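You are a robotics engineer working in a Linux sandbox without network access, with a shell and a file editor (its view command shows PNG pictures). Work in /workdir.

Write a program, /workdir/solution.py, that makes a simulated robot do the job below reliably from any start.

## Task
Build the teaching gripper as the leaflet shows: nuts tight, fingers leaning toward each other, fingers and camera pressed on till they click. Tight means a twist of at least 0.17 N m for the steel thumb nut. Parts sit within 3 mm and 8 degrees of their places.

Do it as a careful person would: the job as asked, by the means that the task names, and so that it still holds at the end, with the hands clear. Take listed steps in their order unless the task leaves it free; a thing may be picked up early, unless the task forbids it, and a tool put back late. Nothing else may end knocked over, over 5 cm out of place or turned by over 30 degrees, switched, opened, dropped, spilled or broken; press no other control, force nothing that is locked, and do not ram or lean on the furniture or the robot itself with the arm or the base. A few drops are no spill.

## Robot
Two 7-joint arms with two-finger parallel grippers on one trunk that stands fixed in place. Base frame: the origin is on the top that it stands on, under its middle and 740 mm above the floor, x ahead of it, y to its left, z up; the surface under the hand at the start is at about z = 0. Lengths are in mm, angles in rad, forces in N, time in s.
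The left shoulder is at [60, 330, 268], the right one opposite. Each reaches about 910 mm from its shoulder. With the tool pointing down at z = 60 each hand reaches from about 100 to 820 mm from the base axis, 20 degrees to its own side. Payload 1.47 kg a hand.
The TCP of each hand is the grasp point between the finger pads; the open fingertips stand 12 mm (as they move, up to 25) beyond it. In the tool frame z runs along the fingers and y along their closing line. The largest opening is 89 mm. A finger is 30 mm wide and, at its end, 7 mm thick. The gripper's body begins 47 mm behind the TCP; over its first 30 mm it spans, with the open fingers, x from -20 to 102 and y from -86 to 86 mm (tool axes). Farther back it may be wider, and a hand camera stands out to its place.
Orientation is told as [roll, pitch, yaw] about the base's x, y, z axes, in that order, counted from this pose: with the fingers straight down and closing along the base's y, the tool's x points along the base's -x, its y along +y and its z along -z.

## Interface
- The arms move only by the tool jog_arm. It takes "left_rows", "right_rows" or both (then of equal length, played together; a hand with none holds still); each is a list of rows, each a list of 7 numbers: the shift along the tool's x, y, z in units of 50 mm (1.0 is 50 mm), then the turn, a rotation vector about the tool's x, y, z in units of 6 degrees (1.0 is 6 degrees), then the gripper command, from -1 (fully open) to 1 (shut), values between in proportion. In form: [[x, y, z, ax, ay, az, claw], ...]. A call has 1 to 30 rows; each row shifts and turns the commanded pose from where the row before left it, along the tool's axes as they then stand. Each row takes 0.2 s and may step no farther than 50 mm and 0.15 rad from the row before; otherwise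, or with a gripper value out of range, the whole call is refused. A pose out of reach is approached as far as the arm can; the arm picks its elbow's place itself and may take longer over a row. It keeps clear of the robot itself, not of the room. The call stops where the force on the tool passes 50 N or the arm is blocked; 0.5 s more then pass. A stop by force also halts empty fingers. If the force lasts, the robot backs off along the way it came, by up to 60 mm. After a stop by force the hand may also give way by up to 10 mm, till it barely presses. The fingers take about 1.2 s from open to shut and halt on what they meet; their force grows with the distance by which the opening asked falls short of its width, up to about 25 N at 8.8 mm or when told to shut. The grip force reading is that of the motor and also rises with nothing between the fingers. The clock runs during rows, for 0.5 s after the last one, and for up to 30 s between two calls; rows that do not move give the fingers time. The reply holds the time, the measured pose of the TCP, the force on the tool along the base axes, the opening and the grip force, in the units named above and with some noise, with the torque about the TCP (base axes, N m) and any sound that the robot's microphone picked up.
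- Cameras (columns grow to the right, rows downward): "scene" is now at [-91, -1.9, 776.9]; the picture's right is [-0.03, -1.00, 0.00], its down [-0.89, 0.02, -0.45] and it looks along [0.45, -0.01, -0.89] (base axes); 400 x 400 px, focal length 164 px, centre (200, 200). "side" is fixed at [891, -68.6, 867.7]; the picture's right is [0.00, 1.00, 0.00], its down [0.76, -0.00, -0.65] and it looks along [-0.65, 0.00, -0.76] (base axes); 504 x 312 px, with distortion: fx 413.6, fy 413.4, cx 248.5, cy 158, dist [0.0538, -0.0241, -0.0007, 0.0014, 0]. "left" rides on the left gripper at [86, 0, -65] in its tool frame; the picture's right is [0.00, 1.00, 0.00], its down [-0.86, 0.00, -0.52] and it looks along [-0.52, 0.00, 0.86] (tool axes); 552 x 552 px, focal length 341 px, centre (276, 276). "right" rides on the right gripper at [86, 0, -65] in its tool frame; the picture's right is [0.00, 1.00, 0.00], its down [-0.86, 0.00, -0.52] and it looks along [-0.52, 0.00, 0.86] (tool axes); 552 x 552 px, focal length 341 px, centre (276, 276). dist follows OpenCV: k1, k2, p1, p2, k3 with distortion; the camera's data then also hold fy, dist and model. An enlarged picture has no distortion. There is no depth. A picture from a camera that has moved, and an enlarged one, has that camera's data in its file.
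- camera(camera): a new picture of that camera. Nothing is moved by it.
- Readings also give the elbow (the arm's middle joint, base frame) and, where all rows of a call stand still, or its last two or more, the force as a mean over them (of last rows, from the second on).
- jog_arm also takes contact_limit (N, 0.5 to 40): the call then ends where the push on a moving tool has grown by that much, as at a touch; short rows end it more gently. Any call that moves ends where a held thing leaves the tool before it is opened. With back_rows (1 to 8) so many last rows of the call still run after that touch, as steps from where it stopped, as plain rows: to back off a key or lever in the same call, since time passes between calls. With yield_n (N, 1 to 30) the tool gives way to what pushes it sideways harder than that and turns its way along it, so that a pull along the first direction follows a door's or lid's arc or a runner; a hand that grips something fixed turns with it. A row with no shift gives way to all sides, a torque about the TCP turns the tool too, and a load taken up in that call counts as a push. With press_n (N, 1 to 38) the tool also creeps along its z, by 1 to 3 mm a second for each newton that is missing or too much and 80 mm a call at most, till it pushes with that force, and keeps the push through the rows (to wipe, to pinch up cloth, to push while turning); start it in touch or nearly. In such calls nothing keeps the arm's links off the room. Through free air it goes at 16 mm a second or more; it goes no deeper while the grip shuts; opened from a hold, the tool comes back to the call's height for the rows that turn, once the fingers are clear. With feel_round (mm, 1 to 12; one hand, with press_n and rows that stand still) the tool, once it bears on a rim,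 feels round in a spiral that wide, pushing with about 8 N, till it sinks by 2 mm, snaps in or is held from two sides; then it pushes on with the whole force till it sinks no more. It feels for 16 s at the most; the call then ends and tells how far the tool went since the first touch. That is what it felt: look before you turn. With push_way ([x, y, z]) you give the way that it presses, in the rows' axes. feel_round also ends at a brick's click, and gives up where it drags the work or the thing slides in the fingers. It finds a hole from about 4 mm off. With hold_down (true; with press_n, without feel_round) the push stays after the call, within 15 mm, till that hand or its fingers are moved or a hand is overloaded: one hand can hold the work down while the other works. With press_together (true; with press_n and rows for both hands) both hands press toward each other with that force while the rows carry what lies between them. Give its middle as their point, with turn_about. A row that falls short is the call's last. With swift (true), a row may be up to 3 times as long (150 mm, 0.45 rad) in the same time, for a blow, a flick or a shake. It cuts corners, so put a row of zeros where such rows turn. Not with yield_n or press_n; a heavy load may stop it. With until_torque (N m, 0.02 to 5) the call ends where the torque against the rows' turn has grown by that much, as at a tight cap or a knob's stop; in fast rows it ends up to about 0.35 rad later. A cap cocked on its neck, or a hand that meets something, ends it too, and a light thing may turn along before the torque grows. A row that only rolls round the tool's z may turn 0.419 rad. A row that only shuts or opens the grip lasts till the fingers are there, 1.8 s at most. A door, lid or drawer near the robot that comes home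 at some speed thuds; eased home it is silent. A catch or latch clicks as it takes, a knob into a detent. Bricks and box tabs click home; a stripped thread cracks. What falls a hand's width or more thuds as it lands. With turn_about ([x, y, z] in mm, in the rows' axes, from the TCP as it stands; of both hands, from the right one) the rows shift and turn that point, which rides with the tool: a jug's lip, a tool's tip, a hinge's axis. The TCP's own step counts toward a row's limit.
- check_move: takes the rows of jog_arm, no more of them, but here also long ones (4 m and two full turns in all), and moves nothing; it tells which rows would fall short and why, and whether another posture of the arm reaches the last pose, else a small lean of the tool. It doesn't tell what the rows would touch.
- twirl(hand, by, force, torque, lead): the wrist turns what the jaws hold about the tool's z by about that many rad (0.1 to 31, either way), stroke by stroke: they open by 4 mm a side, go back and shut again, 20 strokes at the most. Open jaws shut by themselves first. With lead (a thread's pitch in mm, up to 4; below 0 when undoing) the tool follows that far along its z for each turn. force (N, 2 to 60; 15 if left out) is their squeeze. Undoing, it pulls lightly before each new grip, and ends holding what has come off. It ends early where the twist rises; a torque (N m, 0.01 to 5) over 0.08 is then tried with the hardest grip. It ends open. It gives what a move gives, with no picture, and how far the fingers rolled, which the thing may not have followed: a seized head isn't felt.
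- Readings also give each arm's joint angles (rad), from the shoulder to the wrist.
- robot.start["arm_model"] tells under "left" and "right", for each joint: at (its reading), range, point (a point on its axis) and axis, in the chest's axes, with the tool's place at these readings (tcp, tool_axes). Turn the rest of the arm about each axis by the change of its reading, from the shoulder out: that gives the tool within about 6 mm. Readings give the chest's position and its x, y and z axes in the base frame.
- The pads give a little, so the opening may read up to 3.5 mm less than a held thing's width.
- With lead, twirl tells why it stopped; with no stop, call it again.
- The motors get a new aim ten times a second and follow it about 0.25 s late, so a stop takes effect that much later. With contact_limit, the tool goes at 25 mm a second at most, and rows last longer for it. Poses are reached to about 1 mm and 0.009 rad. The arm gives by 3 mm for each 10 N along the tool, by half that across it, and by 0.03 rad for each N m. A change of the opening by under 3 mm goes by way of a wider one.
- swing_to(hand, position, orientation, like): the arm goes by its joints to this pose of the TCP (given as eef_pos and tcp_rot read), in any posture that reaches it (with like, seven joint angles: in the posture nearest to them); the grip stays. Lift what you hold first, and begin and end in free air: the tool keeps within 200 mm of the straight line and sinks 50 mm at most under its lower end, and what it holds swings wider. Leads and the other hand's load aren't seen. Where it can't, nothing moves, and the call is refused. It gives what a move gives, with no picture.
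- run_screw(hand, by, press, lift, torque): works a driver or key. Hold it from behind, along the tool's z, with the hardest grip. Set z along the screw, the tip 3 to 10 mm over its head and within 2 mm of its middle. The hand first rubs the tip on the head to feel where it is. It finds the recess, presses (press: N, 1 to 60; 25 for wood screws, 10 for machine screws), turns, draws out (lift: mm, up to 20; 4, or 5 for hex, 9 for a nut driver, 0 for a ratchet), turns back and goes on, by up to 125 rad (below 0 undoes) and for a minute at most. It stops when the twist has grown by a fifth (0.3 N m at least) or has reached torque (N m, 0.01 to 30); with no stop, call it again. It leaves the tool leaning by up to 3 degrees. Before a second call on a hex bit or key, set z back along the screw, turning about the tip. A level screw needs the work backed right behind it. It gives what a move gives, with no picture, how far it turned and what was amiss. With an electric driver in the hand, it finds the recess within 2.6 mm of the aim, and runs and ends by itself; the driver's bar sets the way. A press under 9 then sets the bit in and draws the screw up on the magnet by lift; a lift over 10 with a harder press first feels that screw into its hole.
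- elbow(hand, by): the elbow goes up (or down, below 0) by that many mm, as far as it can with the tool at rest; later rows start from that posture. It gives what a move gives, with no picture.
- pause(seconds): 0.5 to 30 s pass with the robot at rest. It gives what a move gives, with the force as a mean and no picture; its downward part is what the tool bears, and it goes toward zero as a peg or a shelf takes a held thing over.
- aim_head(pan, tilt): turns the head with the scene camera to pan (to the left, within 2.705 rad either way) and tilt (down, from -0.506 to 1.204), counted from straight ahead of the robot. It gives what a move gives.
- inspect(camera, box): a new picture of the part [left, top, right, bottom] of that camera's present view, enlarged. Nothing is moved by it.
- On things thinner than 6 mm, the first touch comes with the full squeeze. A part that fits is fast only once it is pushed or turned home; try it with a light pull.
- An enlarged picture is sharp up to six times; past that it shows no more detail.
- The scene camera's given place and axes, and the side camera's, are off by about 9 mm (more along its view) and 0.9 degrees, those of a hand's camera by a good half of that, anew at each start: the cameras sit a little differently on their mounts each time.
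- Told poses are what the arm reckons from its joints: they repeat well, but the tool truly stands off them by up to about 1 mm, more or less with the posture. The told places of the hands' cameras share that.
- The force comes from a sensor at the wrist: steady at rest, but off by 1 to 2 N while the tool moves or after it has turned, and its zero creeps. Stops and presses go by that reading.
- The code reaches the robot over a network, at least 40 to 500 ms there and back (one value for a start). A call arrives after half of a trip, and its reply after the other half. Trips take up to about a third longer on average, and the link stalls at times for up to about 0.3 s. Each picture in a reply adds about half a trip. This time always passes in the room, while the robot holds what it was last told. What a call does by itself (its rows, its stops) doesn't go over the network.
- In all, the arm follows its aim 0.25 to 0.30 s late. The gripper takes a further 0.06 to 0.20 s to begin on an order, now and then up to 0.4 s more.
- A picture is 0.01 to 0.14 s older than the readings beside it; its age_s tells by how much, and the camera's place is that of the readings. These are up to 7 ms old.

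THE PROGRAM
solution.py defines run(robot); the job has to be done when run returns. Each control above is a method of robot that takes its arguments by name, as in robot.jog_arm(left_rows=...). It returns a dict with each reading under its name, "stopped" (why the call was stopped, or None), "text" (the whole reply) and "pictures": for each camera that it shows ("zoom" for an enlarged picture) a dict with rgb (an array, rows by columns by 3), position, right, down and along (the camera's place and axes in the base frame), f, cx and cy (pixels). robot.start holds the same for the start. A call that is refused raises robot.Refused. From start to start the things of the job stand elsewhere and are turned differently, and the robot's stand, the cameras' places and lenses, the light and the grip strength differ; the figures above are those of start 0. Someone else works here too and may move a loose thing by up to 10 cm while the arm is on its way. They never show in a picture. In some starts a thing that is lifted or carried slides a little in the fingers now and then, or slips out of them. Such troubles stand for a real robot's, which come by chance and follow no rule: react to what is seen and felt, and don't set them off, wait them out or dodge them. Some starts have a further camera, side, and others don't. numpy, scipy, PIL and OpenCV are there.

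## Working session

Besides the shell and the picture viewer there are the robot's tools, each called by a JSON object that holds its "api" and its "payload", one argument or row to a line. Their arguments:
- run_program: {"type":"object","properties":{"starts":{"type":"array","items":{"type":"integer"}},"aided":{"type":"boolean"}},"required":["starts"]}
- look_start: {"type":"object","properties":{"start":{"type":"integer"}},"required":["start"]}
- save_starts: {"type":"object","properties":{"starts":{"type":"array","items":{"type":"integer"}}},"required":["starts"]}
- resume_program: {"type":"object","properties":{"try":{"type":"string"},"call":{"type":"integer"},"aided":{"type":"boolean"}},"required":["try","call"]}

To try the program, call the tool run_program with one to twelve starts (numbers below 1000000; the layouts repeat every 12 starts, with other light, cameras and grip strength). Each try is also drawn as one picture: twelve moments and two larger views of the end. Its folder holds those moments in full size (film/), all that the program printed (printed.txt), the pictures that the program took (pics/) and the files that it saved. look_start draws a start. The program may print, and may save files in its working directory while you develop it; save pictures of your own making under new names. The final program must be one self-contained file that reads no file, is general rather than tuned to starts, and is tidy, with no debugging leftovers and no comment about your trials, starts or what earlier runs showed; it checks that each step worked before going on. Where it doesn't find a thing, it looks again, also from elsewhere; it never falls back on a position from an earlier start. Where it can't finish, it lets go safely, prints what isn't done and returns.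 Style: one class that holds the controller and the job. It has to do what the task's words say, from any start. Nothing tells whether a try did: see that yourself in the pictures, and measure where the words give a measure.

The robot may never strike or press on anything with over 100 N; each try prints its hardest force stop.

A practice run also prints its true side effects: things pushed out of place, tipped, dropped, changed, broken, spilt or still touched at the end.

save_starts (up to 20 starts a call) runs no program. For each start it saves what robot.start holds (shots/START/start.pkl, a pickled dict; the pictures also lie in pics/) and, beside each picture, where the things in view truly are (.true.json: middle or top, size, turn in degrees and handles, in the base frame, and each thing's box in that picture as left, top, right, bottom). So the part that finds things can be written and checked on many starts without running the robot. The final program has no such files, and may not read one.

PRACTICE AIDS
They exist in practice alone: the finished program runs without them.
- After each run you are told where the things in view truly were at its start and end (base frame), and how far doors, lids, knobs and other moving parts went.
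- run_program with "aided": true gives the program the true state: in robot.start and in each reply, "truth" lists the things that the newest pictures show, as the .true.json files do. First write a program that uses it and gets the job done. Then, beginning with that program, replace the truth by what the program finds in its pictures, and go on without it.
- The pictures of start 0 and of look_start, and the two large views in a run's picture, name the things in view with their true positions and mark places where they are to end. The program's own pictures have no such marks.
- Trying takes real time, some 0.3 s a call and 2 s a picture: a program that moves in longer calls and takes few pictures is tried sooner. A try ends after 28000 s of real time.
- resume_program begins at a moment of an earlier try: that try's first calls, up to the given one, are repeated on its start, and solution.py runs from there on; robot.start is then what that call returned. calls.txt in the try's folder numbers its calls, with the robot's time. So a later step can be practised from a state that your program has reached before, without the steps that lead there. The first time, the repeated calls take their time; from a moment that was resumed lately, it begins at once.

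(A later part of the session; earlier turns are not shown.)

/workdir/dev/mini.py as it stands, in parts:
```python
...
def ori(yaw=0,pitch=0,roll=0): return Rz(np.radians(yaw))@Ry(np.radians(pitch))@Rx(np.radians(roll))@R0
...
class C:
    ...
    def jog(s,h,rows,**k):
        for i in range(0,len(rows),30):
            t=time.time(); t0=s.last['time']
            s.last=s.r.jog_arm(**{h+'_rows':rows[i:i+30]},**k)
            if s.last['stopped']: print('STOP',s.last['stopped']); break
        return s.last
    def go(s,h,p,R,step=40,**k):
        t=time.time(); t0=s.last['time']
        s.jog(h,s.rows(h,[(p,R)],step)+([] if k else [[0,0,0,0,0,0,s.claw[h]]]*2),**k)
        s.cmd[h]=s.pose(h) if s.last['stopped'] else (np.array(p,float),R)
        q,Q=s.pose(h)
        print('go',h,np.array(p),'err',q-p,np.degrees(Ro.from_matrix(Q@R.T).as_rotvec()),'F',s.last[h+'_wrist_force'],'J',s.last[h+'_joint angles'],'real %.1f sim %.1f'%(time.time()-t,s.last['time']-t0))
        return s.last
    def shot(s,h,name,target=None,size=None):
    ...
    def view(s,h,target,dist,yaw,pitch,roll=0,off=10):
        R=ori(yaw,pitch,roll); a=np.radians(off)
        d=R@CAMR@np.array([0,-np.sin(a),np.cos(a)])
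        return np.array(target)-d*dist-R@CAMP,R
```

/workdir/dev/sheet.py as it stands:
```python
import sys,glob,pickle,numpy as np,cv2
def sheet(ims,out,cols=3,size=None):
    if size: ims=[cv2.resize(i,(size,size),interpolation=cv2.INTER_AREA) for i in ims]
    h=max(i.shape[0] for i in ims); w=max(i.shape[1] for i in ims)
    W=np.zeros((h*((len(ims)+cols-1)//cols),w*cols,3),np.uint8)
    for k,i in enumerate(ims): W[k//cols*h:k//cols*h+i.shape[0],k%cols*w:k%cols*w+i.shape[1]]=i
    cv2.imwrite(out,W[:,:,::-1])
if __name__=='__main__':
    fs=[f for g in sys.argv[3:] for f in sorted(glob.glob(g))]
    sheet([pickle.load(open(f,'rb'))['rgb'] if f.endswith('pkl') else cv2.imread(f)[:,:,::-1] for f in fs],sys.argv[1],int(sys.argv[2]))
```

View /workdir/pics/a.png

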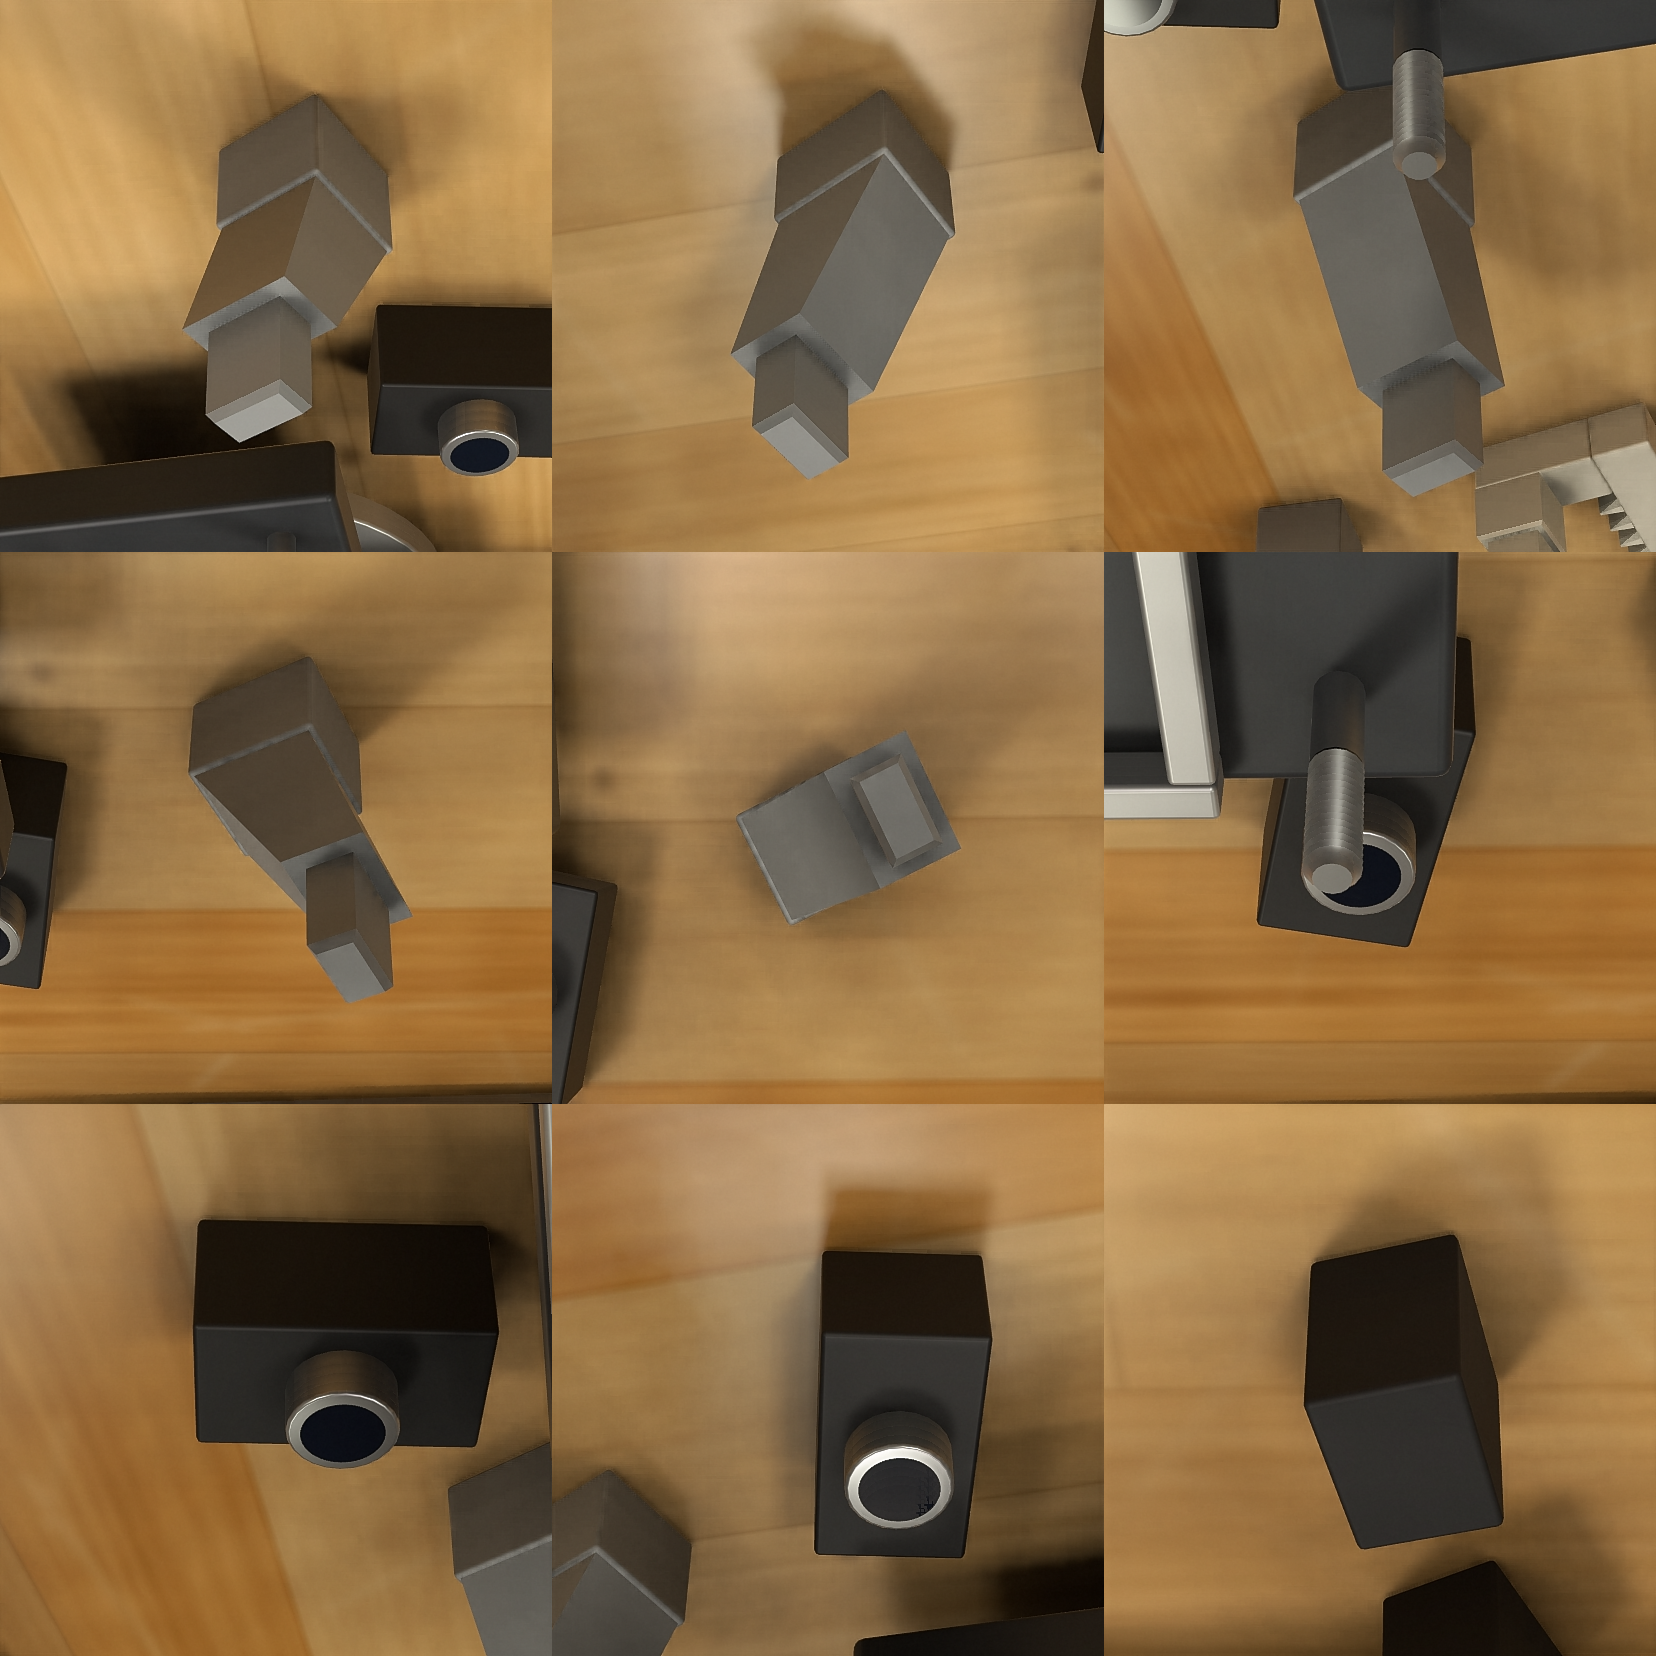

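View /workdir/pics/b.png

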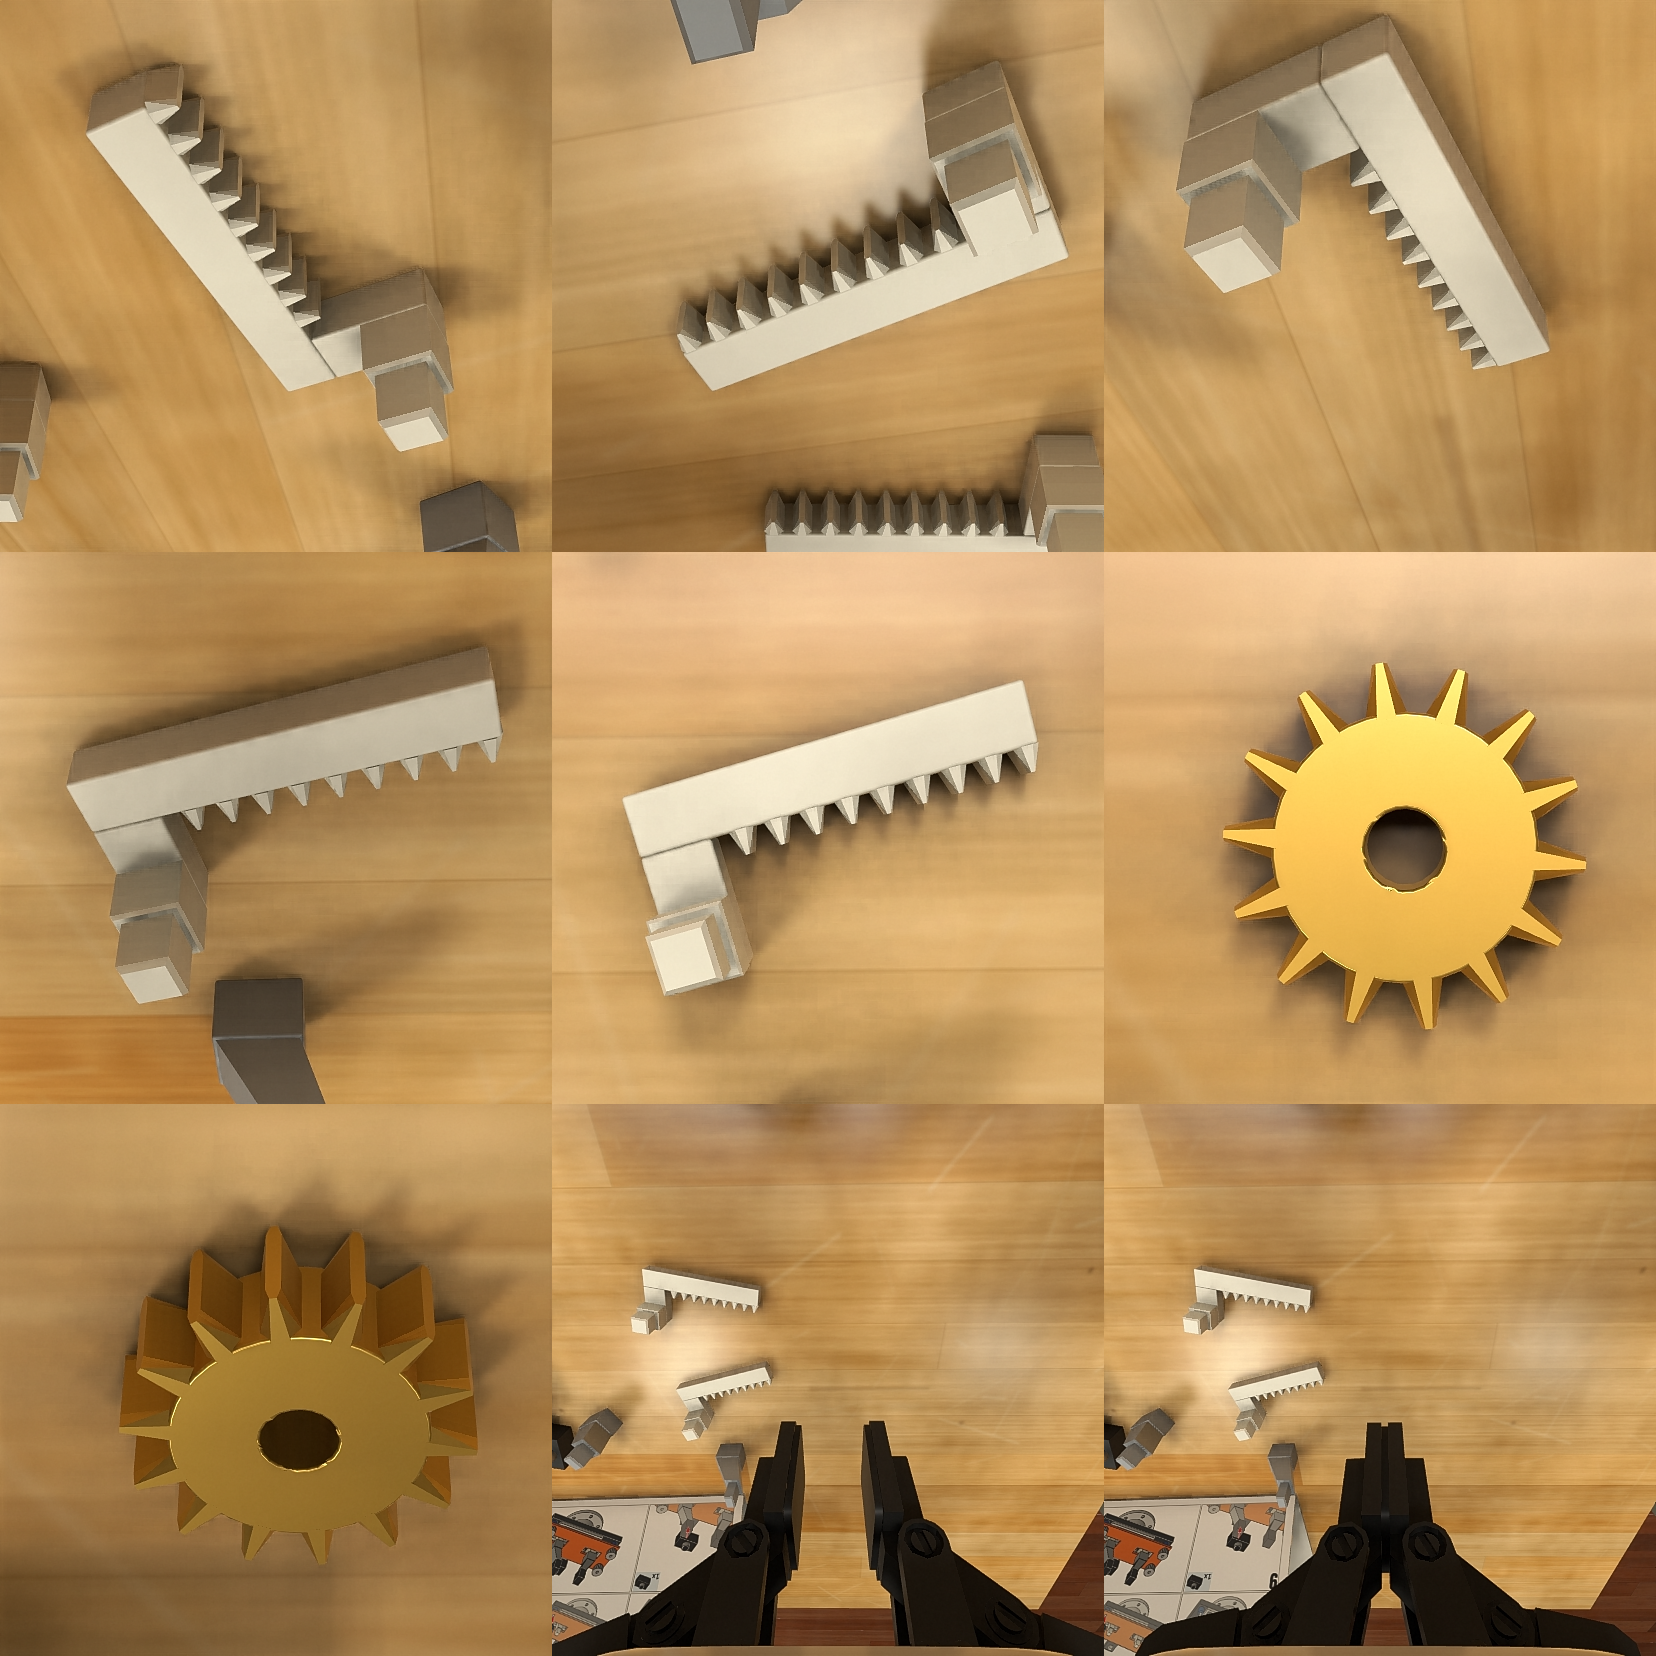

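```bash
cd /workdir && cat dev/mini.py - > solution.py <<'EOF'
def run(robot):
    c=C(robot)
    def tour(h,name,T,dist,size,views,full=False):
        for yaw,pitch in views:
            p,R=c.view(h,T,dist,yaw,pitch)
            p0,R0_=c.cmd[h]
            while abs(yaw-c.yaw[h])>100:
                c.yaw[h]+=90*np.sign(yaw-c.yaw[h])
                c.go(h,[*p0[:2],max(p0[2],200)],ori(c.yaw[h]))
            c.yaw[h]=yaw
            c.go(h,p,R)
            if full: c.shot(h,name+'F')
            c.shot(h,name,T,size)
    c.yaw={'left':0,'right':0}
    B=[335,0,60]
    V=[(0,20),(0,-20),(-80,-25),(-170,-15),(-260,-25)]
    c.go('left',[300,400,330],ori())
    tour('right','base',B,240,230,[(0,20),(0,-25),(-90,-25),(-90,20),(-180,-15),(-270,-25)])
    tour('right','nut',[318,-266,8],190,60,V[:3][::-1])
    tour('right','spacer',[207,-229,7],190,60,V[:3])
    tour('right','cover',[469,-313,19],240,240,[(-180,-20),(-90,-30),(-45,-30),(0,-40),(0,20)])
    c.go('right',[340,-60,200],ori(0,-20))
    c.shot('right','leafF')
    def L(u,v): 
        a=np.radians(27); return np.array([478+v*np.sin(a),u,v*np.cos(a)])
    c.shot('right','leaf',L(-75,205),110)
    c.shot('right','leaf',L(30,205),110)
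    c.shot('right','leaf',L(-50,45),150)
    c.go('right',[350,-450,60],ori())
    for claw in (-1,-.85,-.5,0,.4,.7,1):
        c.claw['right']=claw; c.jog('right',[[0,0,0,0,0,0,claw]]*3); c.shot('right','hand')
        c.go('right',[350,-450,32],ori())
        r=c.go('right',[350,-450,5],ori(),step=1,contact_limit=3)
        print('TOUCH',claw,r['right_opening'],r['right_eef_pos'],r['right_wrist_force'],r['stopped'])
        if claw==1: print(r['text'])
        r=c.jog('right',[[0,0,0,0,0,0,claw]]*3)
        print('TOUCH2',claw,r['right_opening'],r['right_eef_pos'],r['right_wrist_force'],r['stopped'])
        c.go('right',[350,-450,60],ori())
EOF
```

```text
(no output)
```

{"api": "run_program", "payload": {
  "starts": [0],
  "aided": true
}}

```text
start 0: the program ran to its end; ended at 122 s after 84 calls; force stops 0; side effects: none; picture: runs/006_start0/film.png
truly, at the start (base frame, mm): brass pinion middle [236.0, 118.0, 6.0], turned -108.0 degrees; toothed rack middle [250.0, 276.0, 20.0], turned -101.0 degrees; toothed rack middle [337.0, 283.0, 20.0], turned -75.0 degrees; spacer middle [219.0, -90.0, 7.0], turned -117.0 degrees; spacer middle [120.0, -188.0, 7.0], turned -117.0 degrees; spacer middle [397.0, -123.0, 7.0], turned -89.0 degrees; spacer middle [207.0, -229.0, 7.0], turned -99.0 degrees; slotted cover middle [469.0, -313.0, 19.0], turned -93.0 degrees; rubber tip middle [263.0, 14.0, 12.0], turned -63.0 degrees; rubber tip middle [210.0, 5.0, 12.0], turned -77.0 degrees; steel thumb nut middle [187.0, -294.0, 8.0], turned -122.0 degrees; steel thumb nut middle [194.0, -372.0, 8.0], turned -90.0 degrees; steel thumb nut middle [318.0, -266.0, 8.0], turned -79.0 degrees; steel thumb nut middle [275.0, -332.0, 8.0],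 turned -117.0 degrees; gripper finger middle [370.0, 154.0, 34.0], turned -64.0 degrees; gripper finger middle [415.0, 276.0, 34.0], turned -88.0 degrees
truly, at the end (base frame, mm): brass pinion middle [236.0, 118.0, 6.0], turned -108.0 degrees; toothed rack middle [250.0, 276.0, 20.0], turned -101.0 degrees; toothed rack middle [337.0, 283.0, 20.0], turned -75.0 degrees; spacer middle [219.0, -90.0, 7.0], turned -117.0 degrees; spacer middle [120.0, -188.0, 7.0], turned -117.0 degrees; spacer middle [397.0, -123.0, 7.0], turned -89.0 degrees; spacer middle [207.0, -229.0, 7.0], turned -99.0 degrees; slotted cover middle [469.0, -313.0, 19.0], turned -93.0 degrees; rubber tip middle [263.0, 14.0, 12.0], turned -63.0 degrees; rubber tip middle [210.0, 5.0, 12.0], turned -77.0 degrees; steel thumb nut middle [187.0, -294.0, 8.0], turned -122.0 degrees; steel thumb nut middle [194.0, -372.0, 8.0], turned -90.0 degrees; steel thumb nut middle [318.0, -266.0, 8.0], turned -79.0 degrees; steel thumb nut middle [275.0, -332.0, 8.0], turned -117.0 degrees; gripper finger middle [370.0, 154.0, 34.0], turned -64.0 degrees; gripper finger middle [415.0, 276.0, 34.0], turned -88.0 degrees
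.2  0.5 20.3] [0.114 0.23  0.344] F [-0.3, -0.1, 0.3] J [1.037, -1.396, -1.569, 2.67, -1.485, 1.417, -2.587] real 2.7 sim 2.4
TOUCH 0.7 12.7 [350.2, -449.5, 25.3] [-0.3, -0.1, 0.3] stopped in row 9 (right hand): the force on the tool changed by as much as was asked; the commanded pose now lies on the row's line, as far along as the tool got
TOUCH2 0.7 12.7 [350.2, -449.5, 25.4] [-0.1, 0.0, 0.3] None
go right [ 350 -450   60] err [ 0.1  0.4 -0.1] [ 0.     0.    -0.286] F [0.0, -0.2, 0.0] J [1.014, -1.375, -1.445, 2.67, -1.372, 1.454, -2.594] real 1.6 sim 1.3
shot hand [ 86.297  -0.831 -63.9  ] [-0.519  0.001  0.855] real 1.0
go right [ 350 -450   32] err [ 0.3 -0.3 -0.3] [ 0.     0.    -0.286] F [0.0, 0.0, 0.1] J [1.026, -1.389, -1.546, 2.674, -1.468, 1.421, -2.581] real 1.7 sim 1.4
STOP stopped in row 10 (right hand): the force on the tool changed by as much as was asked; the commanded pose now lies on the row's line, as far along as the tool got
go right [ 350 -450    5] err [ 0.4 -0.4 19.3] [ 0.     0.    -0.286] F [0.1, 0.3, 0.1] J [1.033, -1.388, -1.574, 2.674, -1.491, 1.407, -2.578] real 3.3 sim 2.7
TOUCH 1 0.0 [350.4, -450.4, 24.3] [0.1, 0.3, 0.1] stopped in row 10 (right hand): the force on the tool changed by as much as was asked; the commanded pose now lies on the row's line, as far along as the tool got
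time: 119.7
left_eef_pos: [300.2, 400.1, 330.0]
left_tcp_rot: [0.004, 0.0, -0.003]
left_wrist_force: [0.0, 0.1, 0.0]
left_moment: [-0.03, -0.01, 0.0]
left_opening: 88.8
left_grasp_force: 0.0
left_joint angles: [0.766, -1.051, -0.565, 2.354, -0.492, 1.74, -2.773]
left_elbow: [-88.0, 510.9, 452.1]
right_eef_pos: [350.4, -450.4, 24.3]
right_tcp_rot: [0.0, 0.0, -0.005]
right_wrist_force: [0.1, 0.3, 0.1]
right_moment: [-0.02, 0.0, -0.01]
right_opening: 0.0
right_grasp_force: 20.2
right_joint angles: [1.033, -1.388, -1.574, 2.674, -1.491, 1.407, -2.578]
right_elbow: [-42.1, -603.9, 320.9]
right joints allow a turn about the tool's z of: [5.585, -0.349]
chest position: [0.1, -0.1, 267.9]
chest axes: [[1.0, 0.0, 0.0], [0.0, 1.0, 0.0], [0.0, 0.0, 1.0]]
head pan, tilt: [-0.028, 1.098]
stopped in row 10 (right hand): the force on the tool changed by as much as was asked; the commanded pose now lies on the row's line, as far along as the tool got
TOUCH2 1 0.0 [350.4, -450.3, 24.3] [0.1, 0.0, 0.0] None
go right [ 350 -450   60] err [-0.4  0.8 -0.3] [0.    0.    0.229] F [-0.1, 0.3, -0.1] J [1.011, -1.368, -1.445, 2.672, -1.367, 1.447, -2.602] real 2.0 sim 1.3
```

```bash
cd /workdir; grep -E 'TOUCH|350 -450  +60' runs/006*/printed.txt | cut -c1-130; python3 dev/sheet.py pics/a.png 3 'runs/006*/shot_007_nut.pkl' 'runs/006*/shot_010_spacer.pkl' 'runs/006*/shot_01[2456]_cover.pkl' 'runs/006*/shot_*_leaf.pkl'
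```

```text
go right [ 350 -450   60] err [  5.3  -0.9 -24.1] [0.    8.079 0.   ] F [0.1, -0.3, -0.1] J [1.185, -1.393, -1.532, 2.546, -1.361,
TOUCH -1 88.8 [352.1, -450.1, 14.1] [-0.2, 0.6, 1.5] stopped in row 4 (right hand): the force on the tool changed by as much as wa
TOUCH2 -1 88.8 [352.2, -450.3, 14.2] [-0.2, -0.5, 0.5] None
go right [ 350 -450   60] err [ 0.9 -0.2 -0.3] [-0.228  0.516 -0.171] F [0.1, 0.0, -0.4] J [1.033, -1.417, -1.443, 2.66, -1.386, 1
TOUCH -0.85 82.1 [350.3, -450.2, 15.2] [-0.6, -0.5, 1.2] stopped in row 20 (right hand): the force on the tool changed by as much 
TOUCH2 -0.85 82.1 [350.3, -450.1, 15.2] [-0.6, -0.6, 1.4] None
go right [ 350 -450   60] err [-0.2  0.4  0. ] [-0.114  0.115 -0.229] F [0.3, 0.0, 0.1] J [1.021, -1.414, -1.442, 2.669, -1.386, 1
TOUCH -0.5 66.7 [350.0, -450.1, 19.5] [-0.3, -0.5, 0.6] stopped in row 14 (right hand): the force on the tool changed by as much a
TOUCH2 -0.5 66.7 [350.0, -450.0, 19.6] [-0.1, -0.6, 0.7] None
go right [ 350 -450   60] err [0.5 0.4 0.2] [-0.115  0.057  0.287] F [0.0, -0.3, -0.2] J [1.019, -1.396, -1.442, 2.669, -1.379, 1.
TOUCH 0 44.8 [350.1, -449.9, 23.8] [-0.3, 0.3, 0.3] stopped in row 11 (right hand): the force on the tool changed by as much as wa
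TOUCH2 0 44.8 [350.1, -449.9, 23.8] [-0.1, 0.2, 0.1] None
go right [ 350 -450   60] err [-0.4  0.  -0.1] [-0.001 -0.401 -0.286] F [0.0, 0.2, -0.4] J [1.007, -1.393, -1.443, 2.674, -1.381, 
TOUCH 0.4 26.7 [349.6, -450.3, 25.2] [0.1, 0.1, 0.5] stopped in row 9 (right hand): the force on the tool changed by as much as wa
TOUCH2 0.4 26.7 [349.6, -450.2, 25.2] [-0.1, -0.2, 0.3] None
go right [ 350 -450   60] err [0.5 0.4 0. ] [0.114 0.23  0.344] F [0.1, 0.1, -0.2] J [1.021, -1.382, -1.445, 2.663, -1.368, 1.463,
TOUCH 0.7 12.7 [350.2, -449.5, 25.3] [-0.3, -0.1, 0.3] stopped in row 9 (right hand): the force on the tool changed by as much as 
TOUCH2 0.7 12.7 [350.2, -449.5, 25.4] [-0.1, 0.0, 0.3] None
go right [ 350 -450   60] err [ 0.1  0.4 -0.1] [ 0.     0.    -0.286] F [0.0, -0.2, 0.0] J [1.014, -1.375, -1.445, 2.67, -1.372, 1
TOUCH 1 0.0 [350.4, -450.4, 24.3] [0.1, 0.3, 0.1] stopped in row 10 (right hand): the force on the tool changed by as much as was 
TOUCH2 1 0.0 [350.4, -450.3, 24.3] [0.1, 0.0, 0.0] None
go right [ 350 -450   60] err [-0.4  0.8 -0.3] [0.    0.    0.229] F [-0.1, 0.3, -0.1] J [1.011, -1.368, -1.445, 2.672, -1.367, 1.
```

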